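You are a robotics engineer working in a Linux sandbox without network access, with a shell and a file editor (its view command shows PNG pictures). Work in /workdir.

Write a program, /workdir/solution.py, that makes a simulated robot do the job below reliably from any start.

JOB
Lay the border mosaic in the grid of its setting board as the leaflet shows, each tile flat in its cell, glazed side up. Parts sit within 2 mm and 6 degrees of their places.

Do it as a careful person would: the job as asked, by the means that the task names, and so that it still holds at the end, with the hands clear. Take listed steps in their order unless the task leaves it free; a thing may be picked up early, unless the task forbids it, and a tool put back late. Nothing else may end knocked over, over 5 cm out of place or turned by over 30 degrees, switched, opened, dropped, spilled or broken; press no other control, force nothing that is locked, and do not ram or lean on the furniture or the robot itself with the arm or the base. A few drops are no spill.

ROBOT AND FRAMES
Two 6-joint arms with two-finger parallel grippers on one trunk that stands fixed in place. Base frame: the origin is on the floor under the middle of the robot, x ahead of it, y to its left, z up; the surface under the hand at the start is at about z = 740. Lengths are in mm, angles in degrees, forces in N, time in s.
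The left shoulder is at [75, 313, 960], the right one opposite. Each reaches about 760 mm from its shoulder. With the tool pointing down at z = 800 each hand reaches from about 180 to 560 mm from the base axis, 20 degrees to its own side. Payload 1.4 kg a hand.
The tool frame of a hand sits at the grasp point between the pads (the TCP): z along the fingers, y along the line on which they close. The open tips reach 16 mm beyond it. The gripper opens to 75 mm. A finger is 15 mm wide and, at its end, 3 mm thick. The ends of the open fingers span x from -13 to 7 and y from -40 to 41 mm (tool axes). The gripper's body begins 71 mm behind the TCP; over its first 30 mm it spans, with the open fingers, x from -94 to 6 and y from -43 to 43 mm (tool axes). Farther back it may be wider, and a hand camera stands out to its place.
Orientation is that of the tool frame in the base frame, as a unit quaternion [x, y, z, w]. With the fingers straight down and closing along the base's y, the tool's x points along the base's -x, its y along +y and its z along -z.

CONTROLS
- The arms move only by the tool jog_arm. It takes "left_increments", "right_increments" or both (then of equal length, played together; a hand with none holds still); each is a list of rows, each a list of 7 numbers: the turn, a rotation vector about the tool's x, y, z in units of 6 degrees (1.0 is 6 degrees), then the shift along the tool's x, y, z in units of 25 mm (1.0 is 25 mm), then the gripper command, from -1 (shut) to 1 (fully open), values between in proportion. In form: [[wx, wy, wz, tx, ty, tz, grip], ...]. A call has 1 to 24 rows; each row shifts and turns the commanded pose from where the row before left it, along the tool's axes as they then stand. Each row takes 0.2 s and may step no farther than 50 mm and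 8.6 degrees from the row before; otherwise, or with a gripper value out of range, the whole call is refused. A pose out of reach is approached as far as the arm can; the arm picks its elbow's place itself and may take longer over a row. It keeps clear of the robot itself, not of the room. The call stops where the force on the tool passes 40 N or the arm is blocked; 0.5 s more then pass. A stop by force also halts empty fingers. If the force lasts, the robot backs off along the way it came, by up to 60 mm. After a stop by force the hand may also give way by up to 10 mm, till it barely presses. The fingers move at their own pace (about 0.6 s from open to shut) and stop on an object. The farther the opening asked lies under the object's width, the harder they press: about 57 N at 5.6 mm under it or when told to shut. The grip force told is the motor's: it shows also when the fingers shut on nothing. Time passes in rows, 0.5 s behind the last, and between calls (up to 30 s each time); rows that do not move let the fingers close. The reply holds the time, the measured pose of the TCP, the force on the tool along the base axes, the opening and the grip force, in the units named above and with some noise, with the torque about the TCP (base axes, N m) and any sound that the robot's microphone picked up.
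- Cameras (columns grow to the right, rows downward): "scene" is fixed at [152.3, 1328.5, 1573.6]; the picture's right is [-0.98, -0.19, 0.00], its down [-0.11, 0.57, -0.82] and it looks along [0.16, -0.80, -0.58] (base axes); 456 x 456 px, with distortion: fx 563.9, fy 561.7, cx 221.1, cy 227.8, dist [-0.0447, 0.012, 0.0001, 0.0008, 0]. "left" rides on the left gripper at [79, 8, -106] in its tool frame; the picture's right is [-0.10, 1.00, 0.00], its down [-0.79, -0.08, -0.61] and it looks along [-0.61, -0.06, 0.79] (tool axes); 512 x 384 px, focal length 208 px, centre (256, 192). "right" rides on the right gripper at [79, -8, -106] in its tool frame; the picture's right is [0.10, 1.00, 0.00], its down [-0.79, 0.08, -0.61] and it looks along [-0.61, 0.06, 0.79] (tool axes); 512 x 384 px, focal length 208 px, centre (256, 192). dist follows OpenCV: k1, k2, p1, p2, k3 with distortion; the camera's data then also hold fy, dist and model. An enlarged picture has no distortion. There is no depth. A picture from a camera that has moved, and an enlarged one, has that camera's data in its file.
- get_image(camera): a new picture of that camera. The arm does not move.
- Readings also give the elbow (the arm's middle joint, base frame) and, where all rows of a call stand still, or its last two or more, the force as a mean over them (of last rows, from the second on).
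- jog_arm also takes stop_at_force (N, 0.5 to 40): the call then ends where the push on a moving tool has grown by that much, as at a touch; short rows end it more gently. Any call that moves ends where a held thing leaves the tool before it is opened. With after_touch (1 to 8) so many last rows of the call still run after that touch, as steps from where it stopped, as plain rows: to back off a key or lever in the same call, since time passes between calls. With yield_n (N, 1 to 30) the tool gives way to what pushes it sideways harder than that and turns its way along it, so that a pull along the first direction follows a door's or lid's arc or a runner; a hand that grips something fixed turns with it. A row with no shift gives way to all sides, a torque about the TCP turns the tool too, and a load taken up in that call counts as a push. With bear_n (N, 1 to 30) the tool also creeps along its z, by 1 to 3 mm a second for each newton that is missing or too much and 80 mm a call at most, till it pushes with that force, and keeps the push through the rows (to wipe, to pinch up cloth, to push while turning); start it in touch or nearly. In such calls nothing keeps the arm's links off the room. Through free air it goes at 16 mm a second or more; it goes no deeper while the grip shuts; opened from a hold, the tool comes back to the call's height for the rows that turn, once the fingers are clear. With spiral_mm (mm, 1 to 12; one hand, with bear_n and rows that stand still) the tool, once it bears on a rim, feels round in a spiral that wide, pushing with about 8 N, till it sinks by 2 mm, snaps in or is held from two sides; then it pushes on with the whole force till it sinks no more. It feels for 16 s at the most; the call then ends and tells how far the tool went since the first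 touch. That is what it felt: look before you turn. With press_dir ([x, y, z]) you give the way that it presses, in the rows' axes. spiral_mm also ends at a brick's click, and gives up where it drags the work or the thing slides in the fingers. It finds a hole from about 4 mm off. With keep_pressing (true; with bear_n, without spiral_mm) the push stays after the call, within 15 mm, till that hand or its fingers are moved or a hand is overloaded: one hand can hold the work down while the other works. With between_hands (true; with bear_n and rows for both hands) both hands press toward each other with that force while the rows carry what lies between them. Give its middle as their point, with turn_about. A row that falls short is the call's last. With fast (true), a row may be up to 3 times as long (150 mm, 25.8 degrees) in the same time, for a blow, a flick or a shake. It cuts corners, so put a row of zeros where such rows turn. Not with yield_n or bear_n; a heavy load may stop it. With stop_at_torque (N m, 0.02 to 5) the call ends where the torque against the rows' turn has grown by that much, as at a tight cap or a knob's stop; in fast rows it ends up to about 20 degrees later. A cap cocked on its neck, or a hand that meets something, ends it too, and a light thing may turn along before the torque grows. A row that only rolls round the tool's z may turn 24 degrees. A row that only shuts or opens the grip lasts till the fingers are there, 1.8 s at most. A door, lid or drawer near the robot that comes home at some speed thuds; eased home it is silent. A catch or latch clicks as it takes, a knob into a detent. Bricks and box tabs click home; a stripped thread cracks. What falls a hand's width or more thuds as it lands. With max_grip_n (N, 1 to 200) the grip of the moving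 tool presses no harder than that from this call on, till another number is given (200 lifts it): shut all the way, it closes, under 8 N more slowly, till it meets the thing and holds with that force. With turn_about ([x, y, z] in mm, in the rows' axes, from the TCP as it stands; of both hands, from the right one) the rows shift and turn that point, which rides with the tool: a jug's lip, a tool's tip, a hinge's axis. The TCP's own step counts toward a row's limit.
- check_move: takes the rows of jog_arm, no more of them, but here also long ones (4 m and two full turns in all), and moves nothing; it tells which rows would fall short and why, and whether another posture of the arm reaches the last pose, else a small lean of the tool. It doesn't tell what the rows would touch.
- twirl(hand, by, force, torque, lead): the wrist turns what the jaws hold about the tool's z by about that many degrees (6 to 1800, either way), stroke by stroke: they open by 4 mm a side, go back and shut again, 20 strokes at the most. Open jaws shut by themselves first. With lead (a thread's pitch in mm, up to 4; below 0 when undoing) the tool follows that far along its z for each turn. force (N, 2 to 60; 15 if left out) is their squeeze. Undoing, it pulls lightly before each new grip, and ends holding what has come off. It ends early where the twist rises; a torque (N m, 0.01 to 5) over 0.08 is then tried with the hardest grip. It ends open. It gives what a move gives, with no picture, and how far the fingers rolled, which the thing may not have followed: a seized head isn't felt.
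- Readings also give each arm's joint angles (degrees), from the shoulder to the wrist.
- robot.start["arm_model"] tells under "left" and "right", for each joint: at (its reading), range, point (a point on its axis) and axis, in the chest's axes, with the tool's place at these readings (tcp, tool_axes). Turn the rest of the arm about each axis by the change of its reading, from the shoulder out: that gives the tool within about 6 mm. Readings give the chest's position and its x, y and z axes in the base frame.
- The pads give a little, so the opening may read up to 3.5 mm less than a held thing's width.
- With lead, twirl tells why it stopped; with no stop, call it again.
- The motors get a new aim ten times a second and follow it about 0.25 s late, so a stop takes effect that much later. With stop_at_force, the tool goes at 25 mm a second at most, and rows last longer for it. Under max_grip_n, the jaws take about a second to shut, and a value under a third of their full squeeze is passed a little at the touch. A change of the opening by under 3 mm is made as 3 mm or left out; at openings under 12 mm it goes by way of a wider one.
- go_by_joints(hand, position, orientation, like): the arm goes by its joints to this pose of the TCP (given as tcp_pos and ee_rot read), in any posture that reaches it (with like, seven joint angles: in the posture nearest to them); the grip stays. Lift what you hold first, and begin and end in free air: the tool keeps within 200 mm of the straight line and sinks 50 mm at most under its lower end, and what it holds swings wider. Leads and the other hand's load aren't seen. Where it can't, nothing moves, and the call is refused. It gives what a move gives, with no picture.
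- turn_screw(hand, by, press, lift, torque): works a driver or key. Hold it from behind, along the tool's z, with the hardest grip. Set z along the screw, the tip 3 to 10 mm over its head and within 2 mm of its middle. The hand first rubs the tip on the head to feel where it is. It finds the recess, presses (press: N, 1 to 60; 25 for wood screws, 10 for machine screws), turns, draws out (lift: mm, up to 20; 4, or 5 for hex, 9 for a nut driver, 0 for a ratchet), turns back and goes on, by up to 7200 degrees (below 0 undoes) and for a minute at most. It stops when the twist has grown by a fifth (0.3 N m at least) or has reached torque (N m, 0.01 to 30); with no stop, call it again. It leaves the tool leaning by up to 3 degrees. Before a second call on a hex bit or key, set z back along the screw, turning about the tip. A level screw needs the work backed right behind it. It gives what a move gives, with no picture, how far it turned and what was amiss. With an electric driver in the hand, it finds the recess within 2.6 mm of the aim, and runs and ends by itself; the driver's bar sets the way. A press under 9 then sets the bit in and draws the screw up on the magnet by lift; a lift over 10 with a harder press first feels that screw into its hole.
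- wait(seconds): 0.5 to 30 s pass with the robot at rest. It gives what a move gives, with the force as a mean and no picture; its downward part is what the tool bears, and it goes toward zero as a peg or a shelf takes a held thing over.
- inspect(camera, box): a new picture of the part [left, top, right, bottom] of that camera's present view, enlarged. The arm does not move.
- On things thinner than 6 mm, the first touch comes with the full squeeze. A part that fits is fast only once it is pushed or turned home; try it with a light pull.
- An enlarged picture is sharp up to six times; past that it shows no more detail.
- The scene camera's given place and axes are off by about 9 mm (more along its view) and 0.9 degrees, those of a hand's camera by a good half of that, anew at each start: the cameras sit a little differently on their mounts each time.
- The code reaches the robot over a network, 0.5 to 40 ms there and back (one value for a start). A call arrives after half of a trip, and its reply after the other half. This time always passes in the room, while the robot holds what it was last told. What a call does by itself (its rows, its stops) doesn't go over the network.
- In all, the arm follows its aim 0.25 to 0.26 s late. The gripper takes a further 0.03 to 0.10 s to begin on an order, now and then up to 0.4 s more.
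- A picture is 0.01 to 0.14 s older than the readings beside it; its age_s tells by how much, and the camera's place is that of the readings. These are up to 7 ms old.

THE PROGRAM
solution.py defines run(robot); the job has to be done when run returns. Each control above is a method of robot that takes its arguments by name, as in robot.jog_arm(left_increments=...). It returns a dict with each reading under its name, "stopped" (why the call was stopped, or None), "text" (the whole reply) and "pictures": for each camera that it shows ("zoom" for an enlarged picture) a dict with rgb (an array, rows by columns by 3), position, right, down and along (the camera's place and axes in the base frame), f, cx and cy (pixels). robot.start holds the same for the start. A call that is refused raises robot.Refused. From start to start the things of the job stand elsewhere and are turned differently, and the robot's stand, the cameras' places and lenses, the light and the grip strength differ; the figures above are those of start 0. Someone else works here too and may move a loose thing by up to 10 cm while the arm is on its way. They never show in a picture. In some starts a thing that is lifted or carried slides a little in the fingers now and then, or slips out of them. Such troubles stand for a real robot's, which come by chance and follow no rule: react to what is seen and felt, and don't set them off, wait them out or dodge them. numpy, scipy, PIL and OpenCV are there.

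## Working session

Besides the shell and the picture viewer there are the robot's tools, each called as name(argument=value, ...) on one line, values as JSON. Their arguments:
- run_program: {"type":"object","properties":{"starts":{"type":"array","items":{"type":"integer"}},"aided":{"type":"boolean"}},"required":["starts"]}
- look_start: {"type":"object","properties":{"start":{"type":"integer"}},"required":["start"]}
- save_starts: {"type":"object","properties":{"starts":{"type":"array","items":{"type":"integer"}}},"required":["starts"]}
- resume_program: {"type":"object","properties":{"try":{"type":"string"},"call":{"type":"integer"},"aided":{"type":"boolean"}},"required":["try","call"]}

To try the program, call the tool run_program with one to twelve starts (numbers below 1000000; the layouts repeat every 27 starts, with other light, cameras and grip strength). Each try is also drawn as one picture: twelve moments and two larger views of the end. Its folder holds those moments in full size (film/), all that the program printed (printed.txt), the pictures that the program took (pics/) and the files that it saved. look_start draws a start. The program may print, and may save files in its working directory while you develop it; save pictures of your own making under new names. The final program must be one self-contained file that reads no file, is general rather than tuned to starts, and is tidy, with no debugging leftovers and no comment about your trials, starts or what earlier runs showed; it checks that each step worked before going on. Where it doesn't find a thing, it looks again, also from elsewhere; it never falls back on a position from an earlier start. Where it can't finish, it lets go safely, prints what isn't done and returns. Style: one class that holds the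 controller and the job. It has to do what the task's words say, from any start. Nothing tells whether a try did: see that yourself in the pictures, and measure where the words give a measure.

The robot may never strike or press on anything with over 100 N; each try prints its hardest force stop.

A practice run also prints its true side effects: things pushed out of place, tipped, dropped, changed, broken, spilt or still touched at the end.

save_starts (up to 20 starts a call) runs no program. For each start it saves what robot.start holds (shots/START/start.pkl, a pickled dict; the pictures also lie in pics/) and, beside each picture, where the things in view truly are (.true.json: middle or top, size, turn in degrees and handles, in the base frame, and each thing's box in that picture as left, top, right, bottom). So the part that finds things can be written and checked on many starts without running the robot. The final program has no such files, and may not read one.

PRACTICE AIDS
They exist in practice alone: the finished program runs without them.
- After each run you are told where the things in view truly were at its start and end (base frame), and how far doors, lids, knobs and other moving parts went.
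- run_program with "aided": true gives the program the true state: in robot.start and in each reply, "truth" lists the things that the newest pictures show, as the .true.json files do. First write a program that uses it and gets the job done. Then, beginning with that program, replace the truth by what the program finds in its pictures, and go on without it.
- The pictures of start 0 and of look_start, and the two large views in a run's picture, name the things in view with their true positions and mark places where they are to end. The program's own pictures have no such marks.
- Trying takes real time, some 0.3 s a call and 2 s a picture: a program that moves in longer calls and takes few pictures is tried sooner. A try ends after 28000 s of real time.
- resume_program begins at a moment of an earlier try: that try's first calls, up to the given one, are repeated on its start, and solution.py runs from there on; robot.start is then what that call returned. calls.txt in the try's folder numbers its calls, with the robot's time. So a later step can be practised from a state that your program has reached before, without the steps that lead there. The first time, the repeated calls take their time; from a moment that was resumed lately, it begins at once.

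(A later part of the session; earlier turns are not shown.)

```bash
cd /workdir && sed -n 420,440p src/b_vision.py; cat src/c_arm.py
```

```text
        if all(overlap(tile, other) < 100 for other in kept):
            kept.append(tile)
    return kept


def share_in_view(view, tile):
    """How much of the rim of a tile a picture shows."""
    rim = at_height(round_about(inset(tile.kind.outline, -4), 4), 6)
    pixels = project(view, apply(inv(view.eye) @ tile.pose, rim))
    return (in_picture(view, pixels, 1) & (sample(view.blocked, pixels) == 0)).mean()

# ------------------------------------------------------------------------------------ the arm

DOWN = pose(np.diag([-1.0, 1.0, -1.0]))
FINGER_REACH, FULL_OPENING = 16.0, 75.0

# The plate under the shoulders, which overhangs the table.
TRUNK_FROM, TRUNK_TO = np.array([0, -430, 805]), np.array([165, 430, 862])
TRUNK_POINTS = np.array(list(product(*(np.linspace(*span) for span in zip(TRUNK_FROM, TRUNK_TO, (9, 44, 2))))))

# How far an arm's readings are off, as a rule and beyond that: its joints, its camera's mount, the trunk's tilt.
USUAL_ERRORS = np.array([0, 0.8, 0, 0, 0, 0] + [0, 0, 0, 0, 0, 0] + [0, -1.0])
ERROR_SIZES = np.array([1, 1, 1, 3, 3, 3] + [4, 4, 4, 0.4, 0.4, 0.4] + [0.4, 0.5])


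def in_trunk(points):
    return ((points > TRUNK_FROM) & (points < TRUNK_TO)).all(-1)


def read_pose(reply, side):
    return pose(Rotation.from_quat(reply[side + "_ee_rot"]).as_matrix(), reply[side + "_tcp_pos"])


def camera_pose(picture):
    axes = np.array([picture["right"], picture["down"], picture["along"]]).T
    return pose(Rotation.from_matrix(axes).as_matrix(), picture["position"])


def make_arm(start, side):
    """An arm with its links, as complex numbers (radius, height) at pitch zero, and its state.

    Its joints here are: bearing, shoulder, elbow, wrist pitch, wrist yaw and roll.
    """
    model, used = start["arm_model"][side], [0, 1, 3, 4, 5, 6]
    at, limits = np.array(model["at"])[used], np.array(model["range"])[used]
    points = np.array(model["point"])[used] + start["chest position"]
    axes = np.array(model["axis"])[used]
    tool = pose(Rotation.from_matrix(np.transpose(model["tool_axes"])).as_matrix(),
                np.add(model["tcp"], start["chest position"]))
    wrist = points[4] + axes[4] * ((points[5] - points[4]) @ axes[4])
    chain = apply(turn("z", -at[0] * axes[0, 2]), np.array([*points[1:4], wrist]) - points[0]) @ [1, 0, 1j]
    limits[0], limits[4] = np.sort(limits[0] * axes[0, 2]), limits[4] - 90
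    read = read_pose(start, side)
    return Record(side=side, base=points[0], shoulder=chain[0], limits=limits, wrist=apply(inv(tool), wrist),
                  links=np.diff(chain) * np.exp(1j * np.radians(np.cumsum(at[1:4]))),
                  mount=inv(read) @ camera_pose(start["pictures"][side]), errors=USUAL_ERRORS,
                  read=read, opening=FULL_OPENING, width=start[side + "_width"], load=None, swaying=False,
                  finger_marks=[])


def forward(arm, joints):
    pitch = np.cumsum(joints[1:4])
    wrist = arm.shoulder + (arm.links * np.exp(-1j * np.radians(pitch))).sum()
    return (shift(*arm.base) @ turn("z", joints[0]) @ shift(wrist.real, 0, wrist.imag) @ turn("y", pitch[2] - 180)
            @ turn("x", joints[4]) @ turn("z", joints[5]) @ DOWN @ shift(*-arm.wrist))


def inverse(arm, tool):
    """The joints for a pose of the tool; the elbow is straight where the pose is too far."""
    offset = apply(tool, arm.wrist) - arm.base
    bearing = heading(offset)
    r = turn("z", -bearing) @ tool @ DOWN
    pitch = 180 + np.degrees(np.arctan2(r[0, 2], r[2, 2]))
    yaw, roll = np.degrees([np.arcsin(np.clip(-r[1, 2], -1, 1)), np.arctan2(r[1, 0], r[1, 1])])
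    upper, fore, hand = arm.links
    span = norm(offset[:2]) + 1j * offset[2] - arm.shoulder - hand * np.exp(-1j * np.radians(pitch))
    bend = np.arccos(np.clip((abs(span) ** 2 - abs(upper) ** 2 - abs(fore) ** 2) / (2 * abs(upper * fore)), -1, 1))
    elbow = bend + np.angle(fore / upper)
    shoulder, elbow = np.degrees([np.angle((upper + fore * np.exp(-1j * elbow)) / span), elbow])
    return np.array([bearing, shoulder, elbow, pitch - shoulder - elbow, yaw, roll])


def trunk_tilt(arm):
    return shift(*arm.base) @ from_vector([0, 0, 0, *arm.errors[12:], 0]) @ shift(*-arm.base)


def true_tool(arm, read=None):
    """Where the tool truly is when the motors read this pose."""
    return trunk_tilt(arm) @ forward(arm, inverse(arm, arm.read if read is None else read) + arm.errors[:6])


def true_mount(arm):
    return arm.mount @ from_vector(arm.errors[6:12])


def motor_joints(arm, tool):
    return inverse(arm, inv(trunk_tilt(arm)) @ tool) - arm.errors[:6]


def joint_room(arm, tool):
    """How far the joint nearest to its limit is from it; the arm is never quite stretched."""
    joints = motor_joints(arm, tool)
    return min((joints - arm.limits[:, 0]).min(), (arm.limits[:, 1] - joints).min(), joints[2] - 30)


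def within_limits(arm, read):
    """The pose at the same place, turned as far as it takes to keep the wrist's joints off their limits."""
    for _ in range(4):
        joints = inverse(arm, read)
        wrist = np.clip(joints, arm.limits[:, 0] + 1.5, arm.limits[:, 1] - 1.5)[3:]
        if (wrist == joints[3:]).all():
            break
        read = pose(forward(arm, np.r_[joints[:3], wrist])[:3, :3], read[:3, 3])
    return read


def steps_through(arm, goals, stride, swing):
    """Steps in the tool's frame that take it through these poses, on arcs round the arm's foot."""
    def polar(tool):
        offset = tool[:3, 3] - arm.base
        return np.array([norm(offset[:2]), heading(offset), offset[2]])

    steps, start = [], arm.read
    for goal in goals:
        goal = within_limits(arm, forward(arm, motor_joints(arm, goal)))
        joints, places = [inverse(arm, start), inverse(arm, goal)], [polar(start), polar(goal)]
        count, excess = 0, 2
        while excess > 1 and count < 200:
            count = max(count + 1, int(count * excess))
            path = [pose(forward(arm, q)[:3, :3], arm.base + apply(turn("z", bearing), [r, 0, z]))
                    for q, (r, bearing, z) in zip(np.linspace(*joints, count + 1), np.linspace(*places, count + 1))]
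            path[1:-1] = [within_limits(arm, read) for read in path[1:-1]]
            leg = [inv(a) @ b for a, b in zip(path, path[1:])]
            excess = max(max(norm(v[:3]) / stride, norm(v[3:]) / swing) for v in map(to_vector, leg))
        steps += leg
        start = goal
    return steps


def rows_for(arm, steps):
    """Steps of the tool as the robot's controls take them."""
    grip = float(np.clip(2 * arm.opening / FULL_OPENING - 1, -1, 1))
    return {arm.side + "_increments": [[*(v[3:] / 6).tolist(), *(v[:3] / 25).tolist(), grip]
                                       for v in map(to_vector, steps)]}


def hand_pose(tip, yaw, lean=0):
    """The tool with the middle of its fingertips at tip, leaning the way its camera looks."""
    return shift(*tip) @ turn("z", yaw) @ turn("y", -lean) @ DOWN @ shift(z=-FINGER_REACH)


def tip_of(tool):
    return apply(tool, [0, 0, FINGER_REACH])


# A finger in slices: z, x from and to, and its thickness, in the tool's frame.
FINGER = np.array([[16, -6, 5, 3], [13, -9.5, 6, 3.5], [-4, -26, 6.5, 7.5], [-30, -50, 7, 19], [-55, -75, 7, 35]])


def finger_corners(opening, side):
    return np.array([[(x, side * (opening / 2 + y), z) for x, y in ((a, 0), (b, 0), (b, thick), (a, thick))]
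                     for z, a, b, thick in FINGER])


def gripper_mask(view, margin):
    """The pixels that the hand's own gripper covers."""
    body = np.array(list(product((-94, 12), (-60, 60), (-53, -85))))
    fingers = [finger_corners(view.width, side) for side in (-1, 1)]
    mask = np.zeros(view.rgb.shape[:2], np.uint8)
    for part in [body] + [finger[i:i + 2].reshape(-1, 3) for finger in fingers for i in range(len(FINGER) - 1)]:
        grown = (part[:, None] + margin * np.r_[np.eye(3), -np.eye(3)]).reshape(-1, 3)
        cv2.fillConvexPoly(mask, cv2.convexHull(np.int32(project(view, apply(inv(true_mount(view.arm)), grown)))), 1)
    return mask


def gripper_points(opening):
    """Points all over the fingers, the gripper's body, the wrist, the camera and its line of sight."""
    heights = np.array([16, 13, 10, 7, 4, 0, -6, -14, -30, -55])
    slices = np.array([np.interp(-heights, -FINGER[:, 0], column) for column in FINGER.T]).T
    fingers = [(x, side * (opening / 2 + y), z) for z, a, b, thick in slices
               for x, side, y in product(np.linspace(a, b, 5), (-1, 1), (0, thick))]
    return np.array([*fingers, *product((-94, -44, 6), (-45, 0, 45), (-71, -101)),
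                     *product((-125, 0), (-45, 45), (-150, -260)), *product((65, 105), (-25, 25), (-95, -135)),
                     *np.linspace((66, 0, -86), (26, 0, -25), 4)])


def make_grasps(kind):
    """The ways to hold a tile between two parallel sides, the best ones first."""
    grasps = []
    for i, normal in enumerate(outward(kind.outline)):
        near, far = (np.roll(kind.outline, -k, 0)[:2] for k in (i, i + 2))
        depths, along = kind.rings[..., :2] @ normal, normal[::-1] * [1, -1]
        width = np.ptp(depths)
        if min((abs(depths - end) < 0.1).sum() for end in (depths.min(), depths.max())) < 4 or width > 65:
            continue
        middle = np.median(np.r_[near, far] @ along) * along + (depths.max() - width / 2) * normal
        slides = (0, 20, -20, 40, -40) if kind.upright is PENCIL else (0,)
        if abs(middle @ along) > 1:
            slides = np.sign(middle @ along) * np.array([0, 3, 6])
        opening = min(width + 16, FULL_OPENING)
        hand = dict(width=width, opening=opening, opened=np.r_[gripper_points(opening), gripper_points(width + 4)],
                    loosened=np.r_[gripper_points(width + 6), gripper_points(width - 1)])
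        heights = (3.5, 6.5 if kind is kind.upright else kind.height - 5.5)
        for height, lean, slide in product(heights, (0, 10, -10, 20, -20, 30, -30, 40, -40), slides):
            if slide and height > 4 and kind.upright is not PENCIL:
                continue
            tool = hand_pose([*middle + slide * along, 0], heading(along), lean) @ shift(1.5 - lean / 10)
            tool = shift(z=height - apply(tool, finger_corners(width, 1)[0])[:, 2].min()) @ tool
            cost = height + abs(lean) / 5 + abs(slide) / 10
            grasps.append(Record(pose=tool, lean=lean, height=height, cost=cost, **hand))
    return sorted(grasps, key=lambda grasp: grasp.cost)


GRASPS = {shape.name: make_grasps(shape) for kind in KINDS for shape in kind.shapes}


def outside(outline, frame, points):
    """How far points lie outside an outline that is given in a frame, seen from above."""
    sides = outward(outline)
    return (apply(inv(level(frame, 0)), points)[..., :2] @ sides.T - (sides * outline).sum(1)).max(-1)


def overhang(kind, tile):
    """How far a tile, whose pose is given in its cell's frame, is beyond its place at the worst side."""
    moved = apply(tile, kind.rings[0])[:, :2] - kind.outline
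    sides = outward(kind.outline)
    return max((moved * sides).sum(1).max(), (np.roll(moved, -1, 0) * sides).sum(1).max())
```

```bash
cd /workdir && sed -n 1,370p src/d_ctrl.py
```

```text
# ------------------------------------------------------------------------------------ the job

TABLE_Z = 740.0
MAP_SIZE, MAP_STEP = 300, 5.0
GRIP_FORCE, RUB_FORCE = 30, 4


class Trouble(Exception):
    """A step didn't work out."""


class MosaicSetter:
    """Drives both arms, keeps track of the board and the tiles, and lays the mosaic."""

    def __init__(self, robot):
        self.robot = robot
        self.arms = [make_arm(robot.start, side) for side in ("left", "right")]
        self.layer = self.board = None
        self.hands, self.board_views = [], []
        self.cells = make_cells()
        self.tiles, self.lost, self.failed_picks = [], [], []
        self.bare = np.zeros((MAP_SIZE, MAP_SIZE), bool)
        self.relief = np.zeros((MAP_SIZE, MAP_SIZE))
        self.map, self.surveys, self.checked = None, 0, {}

    # -------------------------------------------------------------------------------- moving

    def take_readings(self, arm, reply):
        arm.read, arm.width = read_pose(reply, arm.side), reply[arm.side + "_width"]
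        if arm.load and arm.width < arm.load.grasp.width - 6:
            kind, arm.load = arm.load.kind, None
            self.lost.append((kind.upright, tip_of(true_tool(arm))))
            raise Trouble(f"a {kind.name} slipped out of the fingers")

    def rest(self, arm):
        """Waits till the arm has stopped swaying."""
        for _ in range(6):
            if not arm.swaying:
                return
            before = arm.read
            self.take_readings(arm, self.robot.wait(seconds=0.5))
            arm.swaying = norm(to_vector(inv(before) @ arm.read) * [1, 1, 1, 3, 3, 3]) > 0.7

    def jog(self, arm, steps, **options):
        """Plays steps that are given in the tool's frame, and tells whether the arm could follow them."""
        for first in range(0, len(steps), 24):
            reply = self.robot.jog_arm(**rows_for(arm, steps[first:first + 24]), **options)
            arm.swaying = True
            self.take_readings(arm, reply)
            if reply["stopped"]:
                self.take_readings(arm, self.robot.wait(seconds=1.5))
                raise Trouble(f"the {arm.side} hand was stopped: {reply['stopped']}")
            if "short by" in reply["text"]:
                return False
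        return True

    def move(self, arm, *goals, stride=45, **options):
        return self.jog(arm, steps_through(arm, goals, stride, 8.4), **options)

    def settle(self, arm, goal):
        """Nudges the tool on until the fingertips are where they should be."""
        for attempt in range(7):
            error = to_vector(inv(true_tool(arm)) @ goal)
            miss = norm(tip_of(goal) - tip_of(true_tool(arm)))
            if miss < 0.8 and norm(error[3:]) < 0.7 or miss < 2 and attempt > 3:
                return
            self.move(arm, true_tool(arm) @ from_vector(0.75 * error))

    def set_opening(self, arm, opening, **options):
        arm.opening = opening
        self.jog(arm, [np.eye(4)], **options)

    def route(self, arm, goal):
        """Poses that lead the tool to a goal over board and tiles, and turn it only where there is room."""
        def raised(tool):
            swing = (180 - slope(tool)) / 2 if arm.load else 0
            return shift(z=max(self.carry_z + swing - tip_of(tool)[2], 0)) @ tool

        def in_the_clear(tool):
            offset = tool[:2, 3] - arm.base[:2]
            x, y = arm.base[:2] + unit(offset) * np.clip(norm(offset), 280, 430)
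            return pose(tool[:3, :3], [max(x, 290) if abs(y) < 540 else x, y, tool[2, 3]])

        start = true_tool(arm)
        way = [start, raised(start), in_the_clear(raised(start)), in_the_clear(raised(goal)), raised(goal), goal]
        step = to_vector(inv(way[1]) @ way[4])
        if norm(step[:3]) < 80 and norm(step[3:]) < 30:
            del way[2:4]
        return [b for a, b in zip(way, way[1:]) if b is goal or abs(b - a).max() > 0.01]

    def travel(self, arm, goal, tolerance=8):
        for _ in range(2):
            followed = self.move(arm, *self.route(arm, goal), stride=30 if arm.load else 45)
            if followed or norm(to_vector(inv(true_tool(arm)) @ goal)) < tolerance:
                return
        raise Trouble(f"the {arm.side} arm fell short of its goal")

    def park(self, arm):
        self.travel(arm, self.station(arm, 40, 290, 930))

    def turn_to(self, arm):
        """Gets the other arm out of this arm's way."""
        for other in self.arms:
            if other is not arm and norm(other.read[:3, 3] - self.station(other, 40, 290, 930)[:3, 3]) > 60:
                self.park(other)

    @property
    def table_z(self):
        return TABLE_Z if self.board is None else self.board[2, 3] - BOARD_THICKNESS

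    @property
    def carry_z(self):
        return self.table_z + BOARD_THICKNESS + 32

    def station(self, arm, bearing, radius, z, lean=0):
        """A pose that faces away from the arm's foot; bearings count towards the arm's own side."""
        bearing *= np.sign(arm.base[1])
        return hand_pose([*apply(turn("z", bearing), [radius, 0, 0])[:2] + arm.base[:2], z], bearing, lean)

    # -------------------------------------------------------------------------------- looking

    def snap(self, arm, points=None):
        """A picture from the hand's camera, enlarged round some points in the room if these are given."""
        self.rest(arm)
        if points is None:
            picture = self.robot.get_image(camera=arm.side)["pictures"][arm.side]
        else:
            lens = self.robot.start["pictures"][arm.side]
            size = np.array(lens["rgb"].shape[1::-1])
            whole = Record(f=lens["f"], centre=np.array([lens["cx"], lens["cy"]]))
            pixels = np.clip(project(whole, apply(inv(true_tool(arm) @ true_mount(arm)), points)), 0, size)
            half = size / 2 * np.clip((np.ptp(pixels, axis=0) / size).max(), 1 / 6, 0.9)
            middle = np.clip((pixels.min(0) + pixels.max(0)) / 2, half, size - half)
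            box = np.r_[middle - half, middle + half].round().tolist()
            picture = self.robot.inspect(camera=arm.side, box=box)["pictures"]["zoom"]
        view = Record(arm=arm, rgb=picture["rgb"].astype(np.float32), f=picture["f"], width=arm.width,
                      centre=np.array([picture["cx"], picture["cy"]]), read=camera_pose(picture) @ inv(arm.mount))
        view.eye = true_tool(arm, view.read) @ true_mount(arm)
        view.blocked = gripper_mask(view, 2 if points is None else 0.5) | silhouette(view, TRUNK_POINTS)
        return view

    def close_up(self, arm, kind, tile, margin):
        """An enlarged picture of a tile with a margin, without what reaches far behind the fingers."""
        self.rest(arm)
        points = apply(inv(true_tool(arm)) @ tile, prism(inset(kind.outline, -margin), 0, kind.height))
        return self.snap(arm, apply(true_tool(arm), np.maximum(points, [-25 - margin, -np.inf, -np.inf])))

    def calibrate(self):
        """Fits the board's pose and the errors of joints and cameras to all views of the board."""
        def misses(x):
            self.board = shift(*x[:3]) @ turn("z", x[3])
            left, right = x[4:].reshape(2, -1)
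            parts = [[(x[2] - TABLE_Z - BOARD_THICKNESS) / 4], (left - right)[12:] / 0.3]
            for arm, errors in zip(self.arms, (left, right)):
                arm.errors = errors
                parts.append((errors - USUAL_ERRORS) / ERROR_SIZES)
                for point, ray in arm.finger_marks:
                    local = apply(inv(true_mount(arm)), point)
                    parts.append((local[:2] - ray * local[2]) / 0.1)
            for view, seen in self.board_views:
                tool = self.board @ inv(seen) @ inv(true_mount(view.arm))
                parts.append(to_vector(inv(true_tool(view.arm, view.read)) @ tool) / [1, 1, 0.6, 0.2, 0.2, 0.2])
            return np.concatenate(parts)

        guess = np.r_[self.board[:3, 3], heading(self.board[:, 0]), self.arms[0].errors, self.arms[1].errors]
        misses(least_squares(misses, guess, max_nfev=8).x)

    def learn_from(self, view, reach):
        """Calibrates with a whole picture if it shows enough of the grid, and tells whether it does."""
        fit = search_ribs(view, inv(view.eye) @ self.board, reach)
        if not fit or fit.matched < 200 or fit.share < 0.6:
            return False
        self.board_views.append((view, fit.pose))
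        self.calibrate()
        view.eye = true_tool(view.arm, view.read) @ true_mount(view.arm)
        return True

    def find_board(self):
        """Looks round with each hand until one of them has seen the whole grid."""
        for bearings, arm in product([(-15, 35), (-55, 85)], self.arms):
            self.turn_to(arm)
            for bearing in bearings:
                self.travel(arm, self.station(arm, bearing, 300, 940, 5))
                if self.close_in_on_board(self.snap(arm)):
                    return
        raise Trouble("the setting board wasn't found")

    def close_in_on_board(self, view):
        z = TABLE_Z + BOARD_THICKNESS
        for lean in (0, 0, -15, -30, -40, 15):
            points = backproject(view, view.eye, grid_pixels(view), z)[:, :2]
            if len(points) < 150:
                return False
            middle, size, angle = cv2.minAreaRect(points.astype(np.float32))
            arm = min(self.arms, key=lambda arm: norm(arm.base[:2] - middle))
            bearing, distance = heading(middle - arm.base[:2]), norm(middle - arm.base[:2])
            yaw = bearing + (angle + 90 * (size[0] > size[1]) - bearing + 90) % 180 - 90
            goal = hand_pose([*middle, z], yaw, lean + max(distance - 350, 0) / 4) @ shift(15, 0, -165)
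            if joint_room(arm, goal) < 0 or not self.clear_of_trunk(arm, goal):
                continue
            self.turn_to(arm)
            self.travel(arm, goal)
            view = self.snap(arm)
            fit = find_grid(view, view.eye, z)
            if fit:
                self.layer = arm
                self.board = level(view.eye @ fit.pose, z)
                self.board_views.append((view, fit.pose))
                self.calibrate()
                return True
        return False

    def measure_fingers(self, arm, earlier):
        """Finds the open fingertips in the hand's camera; two pictures have to agree on them."""
        view = self.snap(arm, apply(true_tool(arm), [[0, -52, 10], [0, 52, 10]]))
        points = [np.array([5.3, side * (arm.width / 2 + 1.6), 14.7]) for side in (-1, 1)]
        pixels = [finger_apex(view, project(view, apply(inv(arm.mount), point)), 0.1 * view.f) for point in points]
        if all(pixel is not None for pixel in pixels):
            rays = (np.array(pixels) - view.centre) / view.f
            for other in earlier:
                if abs(rays - other).max() < 0.002:
                    arm.finger_marks = list(zip(points, (rays + other) / 2))
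            earlier.append(rays)

    def learn_arm(self, arm, count):
        """Looks at the board in several postures, to learn how far the arm's readings are off."""
        self.turn_to(arm)
        arm.opening = FULL_OPENING
        offset = self.board[:2, 3] - arm.base[:2]
        fingers, taken = [], 0
        for yaw, lean, aside, height in [(0, 15, 0, 110), (35, 5, 0, 90), (80, 0, -40, 60), (60, 25, 40, 80),
                                         (0, 0, 60, 50), (-40, 25, -50, 80), (-80, 0, 30, 60), (0, 0, -60, 50),
                                         (-20, 30, 0, 120), (20, 30, 0, 70)]:
            if taken >= count and arm.finger_marks:
                break
            for back in range(0, 400, 20):
                tip = self.board[:3, 3] + apply(turn("z", heading(offset)), [-back, aside, height + back / 5])
                facing = heading(offset) + yaw * max(1 - back / 400, 0)
                goal = hand_pose(tip + apply(turn("z", facing), [35 - lean, 0, 0]), facing, lean)
                if joint_room(arm, goal) > 8 and norm(tip_of(goal)[:2] - arm.base[:2]) < 480:
                    break
            if not self.can_look_from(arm, goal):
                continue
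            self.travel(arm, goal)
            if not arm.finger_marks:
                self.measure_fingers(arm, fingers)
            view = self.snap(arm)
            taken += self.learn_from(view, 10 if taken > 1 else 30)
        if taken > 1 and arm.finger_marks:
            arm.table_colour = table_colour(view.rgb, gripper_mask(view, 0))
            self.hands.append(arm)

    # -------------------------------------------------------------------------------- the table

    def map_cells(self, points):
        return tuple(np.clip(apply(inv(self.map), points)[:, 1::-1] / MAP_STEP + 0.5, 0, MAP_SIZE - 1).astype(int).T)

    def board_pixels(self, view, margin, bottom=-BOARD_THICKNESS):
        return silhouette(view, apply(self.board, prism(round_about(inset(rectangle(*BOARD), -margin), 12), bottom, 0)))

    def known_tiles(self, but=None):
        """The kinds and poses in the room of all laid and loose tiles but one."""
        laid = [(cell.kind, self.board @ cell.tile) for cell in self.cells if cell.tile is not None and cell is not but]
        return laid + [(tile.kind, tile.pose) for tile in self.tiles if tile is not but]

    def surfaces(self, view):
        taken = [cover(view, kind, place, 2) for kind, place in self.known_tiles()]
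        return classify(view, self.board_pixels(view, 0, 0), np.any(taken, axis=0))

    def forget(self, tile):
        self.tiles = [other for other in self.tiles if other is not tile]

    def lose(self, tile):
        """Notes that a tile has to be searched for round the place where it was."""
        self.forget(tile)
        self.lost.append((tile.kind.upright, tile.pose[:3, 3]))

    def observe(self, view):
        """Updates the loose tiles and the map of the table from a whole picture.

        A tile's range is the distance from which it was seen; a stray, measured from close by, has none.
        """
        masks = self.surfaces(view)
        found = find_tiles(view, masks, self.board_pixels(view, 4), self.table_z)
        self.tiles = [tile for tile in self.tiles if share_in_view(view, tile) < 1
                      or norm(tile.pose[:3, 3] - view.eye[:3, 3]) > min(1.1 * tile.range, 400)]
        earlier, known = self.tiles[:], masks["table"].copy()
        for new in found:
            known |= cover(view, new.kind, new.pose, 6)
            rivals = [tile for tile in earlier if overlap(tile, new) > 100
                      or tile.kind is new.kind and norm(tile.pose[:2, 3] - new.pose[:2, 3]) < 25]
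            if all(tile.range > 1.05 * new.range for tile in rivals):
                for rival in rivals:
                    self.forget(rival)
                self.tiles.append(new)
        self.bare |= from_above(view, known, self.map, self.bare.shape, MAP_STEP) > 0.9
        self.raise_relief()
        note("observe", view=view, found=[(t.kind.name, t.pose, t.score, t.colour) for t in found])  # debug

    def raise_relief(self):
        """Whatever hides the table behind the board is taken for a steep slope, as the leaflet is."""
        bare = cv2.morphologyEx(self.bare.astype(np.uint8), cv2.MORPH_CLOSE, np.ones((13, 13)))
        first = MAP_SIZE // 2 + int((BOARD[1] / 2 + 15) / MAP_STEP)
        columns = np.arange(first, MAP_SIZE)
        last_bare = np.maximum.accumulate(np.where(bare[:, first:], columns, 0), axis=1)
        self.relief[:, first:] = np.where(last_bare > 0, (columns - last_bare) * MAP_STEP * 1.8, 0)
        self.relief = cv2.dilate(self.relief, np.ones((7, 3)))

    def survey(self, enough):
        """Looks over the table with both hands until enough() holds; each survey looks from other places."""
        offset = (0, -20, 10, -10)[self.surveys % 4]
        near, far = (300 + 2 * offset, 940, 0), (430, 930, 22)
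        self.surveys += 1
        for arm in sorted(self.hands, key=lambda arm: norm(arm.read[:2, 3] - self.board[:2, 3])):
            for bearing, ring in [(-45, near), (-45, far), (-5, far), (-5, near), (35, near), (35, far),
                                  (75, far), (75, near), (115, near), (115, far)]:
                goal = self.station(arm, bearing + offset, *ring)
                if enough():
                    return
                if norm(apply(goal, [0, 0, 220])[:2] - self.board[:2, 3]) < 680 and self.clear_of_trunk(arm, goal):
                    self.turn_to(arm)
                    arm.opening = FULL_OPENING
                    self.travel(arm, goal)
                    view = self.snap(arm)
                    if self.surveys == 1:
                        self.learn_from(view, 14)
                    self.observe(view)

    def floor(self, points, margin, but=None):
        """The height of what lies under points or within margin of that."""
        floor = self.table_z + self.relief[self.map_cells(points)]
        things = [(rectangle(*BOARD), self.board, 0), (rectangle(*GRID), self.board, RIB_HEIGHT)]
        for outline, frame, height in things + [(kind.outline, at, kind.height) for kind, at in self.known_tiles(but)]:
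            if norm(frame[:2, 3] - points[0, :2]) < 150 + abs(outline).max():
                over = outside(outline, frame, points) < margin
                floor[over] = np.maximum(floor[over], frame[2, 3] + height)
        return floor

    def clearance(self, points, margin, but=None):
        """The least height of points over the floor; it is far below zero where they are in the trunk."""
        return -100 if in_trunk(points).any() else (points[:, 2] - self.floor(points, margin, but)).min()

    def look_from(self, arm, point, yaw, distance):
        """Takes the open hand to a distance from a point, facing about this way; tells whether it could."""
        for lean, facing in product((0, 10, -15, 20, -30, 30, -40, 40, 50), (yaw, heading(point - arm.base))):
            goal = hand_pose(point, facing, lean) @ shift(-12, 0, -distance)
            sight = np.linspace(point + [0, 0, 30], apply(goal, arm.mount[:3, 3]), 12)
            if self.clearance(sight, 0) > -20 and self.can_look_from(arm, goal):
                self.turn_to(arm)
                arm.opening = FULL_OPENING
                self.travel(arm, goal, 50)
                return True
        return False

    # -------------------------------------------------------------------------------- strays

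    def match_near(self, view, masks, kind, near, reach, but=None):
        """The flat pose near a point in which a tile best explains what the known things don't."""
        on_board = self.board_pixels(view, 3)
        expected = masks["table"] | on_board & (masks["board"] | masks["rib"])
        for other, place in self.known_tiles(but):
            expected |= cover(view, other, place, 2) & masks[other.colour]
        expected |= on_board & ~self.board_pixels(view, -3, 0) & masks["black"]
        evidence = np.where(masks[kind.colour], ~expected, np.where(expected, -1, 0.5)) * (view.blocked == 0)
        return match_tile(view, evidence, masks[kind.colour] & ~expected, kind, near, reach)

    def resting(self, kind, place):
        """The pose in which a tile comes to rest on what lies under this place."""
        points = np.concatenate([round_about(kind.outline, 24) * share for share in (0.85, 0.5, 0.2)])
```

```bash
cd /workdir && sed -n 371,720p src/d_ctrl.py
```

```text
        floor = self.floor(apply(place, at_height(points, 0)), 0)
        z, *slopes = linprog([1, 0, 0], -np.c_[np.ones(len(points)), points], -floor, bounds=(None, None)).x
        pitch, roll = np.degrees(np.arctan(slopes))
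        return level(place, z) @ turn("y", -pitch) @ turn("x", roll)

    def match_stray(self, view, masks, kind, near, reach):
        """Like match_near, for a tile that may lie on other things, and so nearer to the camera."""
        for limit in (reach, 8, 8):
            match = self.match_near(view, masks, kind, near, limit)
            ray = apply(match.pose, [0, 0, kind.height]) - view.eye[:3, 3]
            near = match.pose[:3, 3] + ray * (self.resting(kind, match.pose)[2, 3] - near[2]) / ray[2]
        match.score -= self.relief[self.map_cells(near[None])][0] > 30
        return match

    def identify(self, view, kind, near):
        """Which way up a tile lies near a point, and its exact pose."""
        masks, fits = self.surfaces(view), []
        for shape in kind.shapes:
            match = self.match_stray(view, masks, shape, near, 18)
            flips = (0,) if shape.stripe is None else (0, 180)
            for flip, prior in product(flips, (match.pose, self.resting(shape, match.pose))):
                prior = prior @ turn("z", flip)
                fit = fit_tile([view], shape, prior, errors_in_view(view, prior, 1.5, 3, 3), self.known_tiles())
                tile = Record(kind=shape, pose=fit.pose, range=0)
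                afloat = abs(fit.pose[2, 3] - self.resting(shape, fit.pose)[2, 3])
                tile.merit = (fit.score + 0.5 * match.score + 0.8 * min(match.colour, 0.45)
                              + stripe_merit(view, masks, shape, fit.pose)
                              - max(afloat - 6, 0) / 20 - max(0.6 - share_in_view(view, tile), 0))
                fits.append(tile)
                log("      hypo", shape.name, flip, float(match.score), float(match.colour), float(fit.score), float(afloat), float(tile.merit), to_vector(inv(level(prior, self.table_z)) @ fit.pose))  # debug
        return max(fits, key=lambda tile: tile.merit)

    def search(self, kind, point):
        """Finds a tile that has fallen or tumbled round a point; if it is nearly in a cell, it stays there."""
        ruled_out = []
        for x, y in ((0, 0), (75, 75), (-75, -75), (75, -75), (-75, 75)):
            spot = np.array([point[0] + x, point[1] + y, self.table_z])
            near_board = outside(rectangle(*BOARD), self.board, spot) < 120
            arm = self.layer if near_board or norm(spot - self.layer.base) < 540 else self.nearest_hand(spot)
            if not self.look_from(arm, spot, heading(spot - arm.base), 140):
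                continue
            view = self.snap(arm)
            for match in ruled_out:
                view.blocked |= cover(view, match.kind, match.pose, 2)
            masks = self.surfaces(view)
            match = max((self.match_stray(view, masks, shape, spot + [0, 0, rise], 120) for shape, rise
                         in product(kind.shapes, (0, 29) if near_board else (0,))), key=lambda match: match.score)
            note("search", view=view, kind=kind, spot=spot, shape=match.kind, pose=match.pose, **STATE(self))  # debug
            log("SEARCH", kind.name, spot, match.kind.name, to_vector(match.pose)[[0, 1, 2, 5]], float(match.score))  # debug
            top = apply(match.pose, [0, 0, match.kind.height])
            if match.score < 0.38 or not self.look_from(arm, top, heading(top - arm.base) + 0.4 * x, 35):
                continue
            view = self.snap(arm, apply(match.pose, prism(inset(match.kind.outline, -22), 0, 10)))
            tile = self.identify(view, kind, match.pose[:3, 3])
            note("identify", view=view, kind=kind, near=match.pose[:3, 3], shape=tile.kind, pose=tile.pose, **STATE(self))  # debug
            log("FOUND", tile.kind.name, tile.pose[:3, 3], heading(tile.pose[:, 0]), float(slope(tile.pose)), float(tile.merit))  # debug
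            if tile.merit > 1.05:
                return self.take_in(tile, view.eye[:3, 3])
            if match.score < 0.75:
                ruled_out.append(match)
        raise Trouble(f"a {kind.name} has gone missing")

    def take_in(self, tile, eye):
        """Files a stray that was seen from the point eye: at a cell, or as a loose tile."""
        place = inv(self.board) @ tile.pose
        for cell in self.cells:
            if cell.kind is tile.kind and cell.tile is None:
                if overhang(cell.kind, inv(nearest_turn(cell.kind, cell.pose, place)) @ place) < 6:
                    cell.tile = place
                    return
        if slope(tile.pose) < 4:
            tile.pose = level(tile.pose, tile.pose[2, 3])
        lowest = apply(tile.pose, tile.kind.foot)[:, 2].min()
        if lowest < self.table_z + 8:
            ray = tile.pose[:3, 3] - eye
            tile.pose = shift(*ray * (self.table_z - lowest) / ray[2]) @ tile.pose
        self.tiles.append(tile)

    # -------------------------------------------------------------------------------- planning

    def nearest_hand(self, point):
        return min(self.hands, key=lambda arm: norm(point - arm.base))

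    def clear_of_trunk(self, arm, tool):
        """Whether the arm can come to a pose without meeting the robot's body; near it, the robot is asked."""
        x, y, _ = apply(tool, arm.wrist)
        if x > 300 or abs(y) > 580:
            return True
        key = (arm.side, *tool.round(2).ravel())
        if key not in self.checked and (x > 185 or abs(y) > 460 or tool[2, 3] > 850):
            deeper = shift(-3, 0, -3) @ tool
            reply = self.robot.check_move(**rows_for(arm, steps_through(arm, self.route(arm, deeper), 150, 30)[:24]))
            self.checked[key] = "body" not in reply["text"]
        return self.checked.get(key, False)

    def reaches(self, arm, tool):
        """Whether the arm's joints let it work in this pose and come to it from above."""
        return joint_room(arm, tool) > 5 and joint_room(arm, shift(z=self.carry_z - tip_of(tool)[2]) @ tool) > 2

    def can_look_from(self, arm, tool):
        return (joint_room(arm, tool) > 4 and self.clearance(apply(tool, gripper_points(FULL_OPENING)), 5) > 5
                and self.clear_of_trunk(arm, tool))

    def posture_at(self, cell, tip, turns):
        """The most upright pose, turned in one of these ways, that has the fingertips at tip and a cell in sight."""
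        def hidden(tool):
            return in_trunk(np.linspace(corners, apply(tool, arm.mount[:3, 3]), 20)).any(0).sum()

        arm, corners = self.layer, apply(self.board @ cell.pose, cell.kind.foot)
        options = [hand_pose(tip, heading(-true_tool(arm)[:, 0]) + angle, lean)
                   for lean, angle in product((0, 15, -15, 30, -30, -40), turns)]
        return next((tool for tool in sorted(options, key=hidden) if self.can_look_from(arm, tool)), None)

    def opening_for(self, place, grasp, tile):
        """How far the fingers have room to open round a tile, if at all; a stray's place is known more closely."""
        tool = place @ grasp.pose
        if self.clearance(apply(tool, grasp.opened), 4, tile) > 2:
            return grasp.opening
        return grasp.width + 7 if not tile.range and self.clearance(apply(tool, grasp.loosened), 1.5, tile) > 0 else 0

    def can_pick(self, arm, place, grasp, tile):
        tool = place @ grasp.pose
        return self.reaches(arm, tool) and self.opening_for(place, grasp, tile) and self.clear_of_trunk(arm, tool)

    def ways_to_lay(self, kind):
        """For each grasp, the free cells in which the fingers have room to let go of the tile.

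        The hand leans little more than it has to, save near the trunk.
        """
        ways = []
        for grasp, cell, angle in product(GRASPS[kind.name], self.cells, kind.turns):
            if cell.kind is kind and cell.tile is None:
                target = cell.pose @ turn("z", angle)
                tool = self.board @ target @ grasp.pose
                if self.reaches(self.layer, tool) and self.clearance(apply(tool, grasp.loosened), 1.5) > -6:
                    ways.append(Record(grasp=grasp, cell=cell, target=target, tool=tool, lean=abs(grasp.lean)))
        return [way for way in ways if way.lean <= 20 or (self.board @ way.target)[0, 3] < 200
                or way.lean <= min(other.lean for other in ways if other.cell is way.cell) + 10]

    def best_way(self, place, tile, ways):
        """The best of these ways for a tile that lies at this place."""
        if tile.kind is tile.kind.upright and norm(place[:2, 3] - self.layer.base[:2]) < 620:
            for _, group in groupby(ways, key=lambda way: id(way.grasp)):
                group = list(group)
                if self.can_pick(self.layer, place, group[0].grasp, tile):
                    for way in group:
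                        if self.clear_of_trunk(self.layer, way.tool):
                            return way
        return None

    def room(self, points, but):
        """How far points on the table are from its edges, from the board and from all loose tiles but one."""
        bare = cv2.morphologyEx(self.bare.astype(np.uint8), cv2.MORPH_CLOSE, np.ones((3, 3)))
        gap = np.minimum(cv2.distanceTransform(bare, cv2.DIST_L2, 5)[self.map_cells(points)] * MAP_STEP - 8,
                         outside(rectangle(*BOARD), self.board, points) - 8)
        for other in self.tiles:
            if other is not but:
                gap = np.minimum(gap, outside(other.kind.outline, other.pose, points))
        return gap

    def free_places(self, tile, arms, gap=15):
        """Poses on the bare table with a gap round this tile; those that these arms reach easily come first."""
        steps = np.arange(0, MAP_SIZE * MAP_STEP, 10)
        spots = apply(self.map, at_height(np.array(list(product(steps, steps))), 0))
        distances = np.array([norm(spots[:, :2] - arm.base[:2], axis=1) for arm in arms])
        effort = norm(spots - tile.pose[:3, 3], axis=1) / 4 + np.maximum(abs(distances - 340) - 80, 0).sum(0)
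        good = (self.room(spots, tile) > 15 + gap) & (abs(distances - 420) < 200).all(0)
        good &= (spots[:, 0] > 260) | (abs(spots[:, 1]) > 540)
        spots, places = spots[good][np.argsort(effort[good])], []
        while len(spots) and len(places) < 500:
            options = (shift(*spots[0]) @ turn("z", heading(tile.pose[:, 0]) + angle)
                       for angle in sorted(range(-150, 181, 30), key=abs))
            places += [place for place in options if self.room(apply(place, tile.kind.rim), tile).min() > gap]
            spots = spots[norm(spots - spots[0], axis=1) > 18]
        return places

    def plan_ferry(self, tile, ways):
        """An arm, a grasp and a place to put a tile down at, from where it can be laid or at least taken over."""
        def serves(place, choice):
            if choice:
                return self.best_way(place, tile, choice)
            return any(self.can_pick(self.layer, place, grasp, tile) for grasp in grasps)

        grasps = GRASPS[tile.kind.name]
        picks = [(arm, grasp) for grasp, arm in product(grasps, self.hands)
                 if self.can_pick(arm, tile.pose, grasp, tile)]
        plain = [way for way in ways if way.grasp.cost < ways[0].grasp.cost + 1]
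        wishes = [(15, plain), (15, ways), (8, ways)] + [(8, None)] * (not serves(tile.pose, None))
        for (gap, choice), arm in product(wishes, sorted(self.hands, key=lambda arm: arm is not self.layer)):
            holds = [grasp for hand, grasp in picks if hand is arm]
            for place in self.free_places(tile, [arm, self.layer], gap) if holds else ():
                grasp = next((grasp for grasp in holds if self.can_pick(arm, place, grasp, tile)), None)
                if grasp and all(serves(place @ turn("z", error), choice) for error in (-8, 8)):
                    return arm, grasp, place
        return None

    def plan_roll(self, tile):
        """An arm, a grasp and a pose in which to put down a tile that isn't upright, so that it tips over."""
        grasps = sorted(GRASPS[tile.kind.name], key=lambda grasp: grasp.cost - 3 * grasp.height)
        places = [place for place in self.free_places(tile, [self.nearest_hand(tile.pose[:3, 3])])
                  if self.room(apply(place @ shift(y=-tile.kind.height), tile.kind.rim), tile).min() > 15]
        for grasp, arm, angle in product(grasps, self.hands, tile.kind.turns):
            tipped = tile.kind.tipped @ turn("z", angle)
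            lowest = apply(tipped @ grasp.pose, grasp.loosened)[:, 2].min()
            if lowest > -3 and self.can_pick(arm, tile.pose, grasp, tile):
                for place in places:
                    tool = place @ tipped @ grasp.pose
                    if (self.reaches(arm, tool) and self.clearance(apply(tool, grasp.loosened), 8, tile) > -3
                            and self.clear_of_trunk(arm, tool)):
                        return arm, grasp, place @ tipped
        return None

    def plan_drag(self, tile):
        """An arm, a pose with its fingertips on a tile, and a stroke that draws it into reach and into the clear."""
        point = apply(tile.pose, [0, 0, tile.kind.height])
        arm = self.nearest_hand(point)

        def cost(stroke):
            path = apply(tile.pose, tile.kind.rim) + np.linspace(0.2, 1, 9)[:, None, None] * stroke
            gaps = self.room(path.reshape(-1, 3), tile).reshape(9, -1).min(1)
            rolling = abs(stroke @ tile.pose[:3, 1]) if tile.kind is PENCIL else 0
            return (max(abs(norm((point + stroke - arm.base)[:2]) - 370) - 90, 0) + 0.2 * (norm(stroke) + rolling)
                    + 2 * np.maximum(3 - gaps, 0).sum() + 2 * max(20 - gaps[-1], 0))

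        strokes = sorted((apply(turn("z", angle), [length, 0, 0]) for angle, length
                          in product(range(0, 360, 15), (40, 75, 110, 150))), key=cost)
        points, leans = gripper_points(0), (0, 20, -20, 35, -35, 45, -45, 50, 55, 60, 65)
        for stroke, lean, facing, roll in product(strokes[:20], leans, (1, 0.5, 0), (90, -90)):
            tool = hand_pose(point, facing * heading(point - arm.base), lean) @ turn("z", roll)
            path = [shift(*share * stroke) @ tool for share in np.linspace(0, 1, 5)]
            if all(self.reaches(arm, step) and self.clearance(apply(step, points), 3, tile) > 2
                   for step in path) and all(self.clear_of_trunk(arm, step) for step in path[::2]):
                return arm, tool, stroke
        raise Trouble(f"a {tile.kind.name} is out of reach")

    # -------------------------------------------------------------------------------- handling

    def approach(self, arm, tile, hover):
        """Brings the tool to a pose that is given in a loose tile's frame, and finds the tile's exact place."""
        self.turn_to(arm)
        for _ in range(4):
            self.travel(arm, tile.pose @ hover)
            if not tile.range:
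                return
            view = self.close_up(arm, tile.kind, tile.pose, 18)
            match = self.match_near(view, self.surfaces(view), tile.kind, tile.pose[:3, 3], 18, tile)
            log("   match", match.pose[:2, 3] - tile.pose[:2, 3], float(match.score), float(match.colour))  # debug
            note("match", view=view, kind=tile.kind, pose=match.pose)  # debug
            if match.score < 0.5:
                break
            tile.pose = nearest_turn(match.kind, match.pose, tile.pose)
            if norm(tip_of(tile.pose @ hover)[:2] - tip_of(true_tool(arm))[:2]) < 7:
                return
        self.lose(tile)
        raise Trouble(f"the {tile.kind.name} isn't where it was")

    def locate(self, arm, tile):
        """Measures a loose tile's pose from close by."""
        view, flat = self.close_up(arm, tile.kind, tile.pose, 6), slope(tile.pose) < 1
        spread = errors_in_view(view, tile.pose, 1.2 if tile.range else 2, 2.5, 0.3 if flat else 2)
        fit = fit_tile([view], tile.kind, tile.pose, spread)
        note("locate", view=view, kind=tile.kind, prior=tile.pose, fit=fit.pose, table=self.table_z)  # debug
        log("   locate", to_vector(inv(tile.pose) @ fit.pose), fit.score)  # debug
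        if fit.score < 0.25:
            self.lose(tile)
            raise Trouble(f"the {tile.kind.name} doesn't lie as it should")
        tile.pose = level(fit.pose, fit.pose[2, 3]) if flat else fit.pose

    def pick(self, arm, tile, grasp):
        """Takes a loose tile by its sides."""
        above = shift(z=tile.kind.height + 9 - grasp.height) @ grasp.pose
        self.failed_picks.append(tile.pose[:3, 3])
        arm.opening = opening = self.opening_for(tile.pose, grasp, tile)
        self.approach(arm, tile, above)
        self.locate(arm, tile)
        goal = tile.pose @ grasp.pose
        if joint_room(arm, goal) < 2:
            tile.pose, tile.range = shift(z=max(self.table_z - tile.pose[2, 3], 0)) @ tile.pose, 0
            self.failed_picks.pop()
            raise Trouble(f"the {tile.kind.name} needs another grasp")
        if opening < grasp.opening:
            self.settle(arm, tile.pose @ shift(z=-5) @ above)
        else:
            self.move(arm, tile.pose @ above, stride=8)
        self.move(arm, goal, stride=8)
        if tile.kind.stripe is not None and tip_of(goal)[2] < self.table_z + 17:
            self.touch_down(arm)
            felt = apply(true_tool(arm), finger_corners(opening, 1)[0])[:, 2].min() - tile.pose[2, 3]
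            log("   felt", float(felt))  # debug
            goal = shift(z=np.clip(felt + 0.5, -6, 6)) @ goal
            self.move(arm, shift(z=3) @ goal, stride=8)
        self.settle(arm, goal)
        if norm(tip_of(goal) - tip_of(true_tool(arm))) < 2.5:
            self.set_opening(arm, 0, max_grip_n=GRIP_FORCE)
        log("   gripped", arm.width, "of", float(grasp.width), to_vector(inv(goal) @ true_tool(arm)))  # debug
        if not -2.2 < arm.width - grasp.width < 0.4:
            self.lose(tile)
            self.let_go(arm, opening)
            raise Trouble(f"the {tile.kind.name} wasn't gripped by its sides")
        self.failed_picks.pop()
        self.forget(tile)
        held = shift(*apply(inv(true_tool(arm)), goal[:3, 3]) * [1, 0, 1]) @ inv(grasp.pose)
        arm.load = Record(kind=tile.kind, grasp=grasp, origin=tile.pose, gripped=held, pose=held)

    def let_go(self, arm, opening, back=0):
        arm.load = None
        self.set_opening(arm, opening)
        tool = true_tool(arm)
        drawn = shift(*-back * tool[:2, 2]) @ tool
        self.move(arm, *[drawn] * (back > 0), shift(z=20) @ drawn, stride=10)

    def bear_down(self, arm, steps):
        self.jog(arm, steps, bear_n=RUB_FORCE, press_dir=(-true_tool(arm)[2, :3]).tolist(), keep_pressing=True)

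    def touch_down(self, arm):
        """Lowers the tool till it rests on something."""
        for _ in range(4):
            before = arm.read[2, 3]
            self.bear_down(arm, [np.eye(4)] * 8)
            log("   touch", tip_of(true_tool(arm)), SPY.last[arm.side + "_contact_force"])  # debug
            if before - arm.read[2, 3] < 0.5:
                return

    def put_down(self, arm, place):
        """Sets the held tile down; one that is tilted falls flat as the fingers draw back from under it."""
        load, tilted = arm.load, bool(slope(place) > 1)
        self.travel(arm, shift(z=18) @ place @ load.grasp.pose)
        self.move(arm, shift(z=9) @ place @ load.grasp.pose, stride=5)
        self.touch_down(arm)
        tile = Record(kind=load.kind, pose=place, range=np.inf)
        if tilted or load.kind is not load.kind.upright or place[2, 3] > self.table_z + 10:
            self.lose(tile)
        else:
            self.tiles.append(tile)
        self.let_go(arm, min(load.grasp.width + (6 if tilted else 10), FULL_OPENING), 30 * tilted)

    def rub(self, arm, stroke, stride):
        """Sets the shut fingertips down on what lies just under them and draws it along."""
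        self.touch_down(arm)
        goal = tip_of(true_tool(arm)) + stroke
        for _ in range(5):
            left = (goal - tip_of(true_tool(arm))) * [1, 1, 0]
            if left @ unit(stroke) < 0.5 * stride:
                break
            steps = steps_through(arm, [shift(*left + 2 * unit(left)) @ true_tool(arm)], stride, 8)
            self.bear_down(arm, [np.eye(4)] * 2 + steps)
            log("   rub to", tip_of(true_tool(arm)), SPY.last[arm.side + "_contact_force"])  # debug
        self.move(arm, shift(z=20) @ true_tool(arm), stride=10)

    def drag(self, tile):
```

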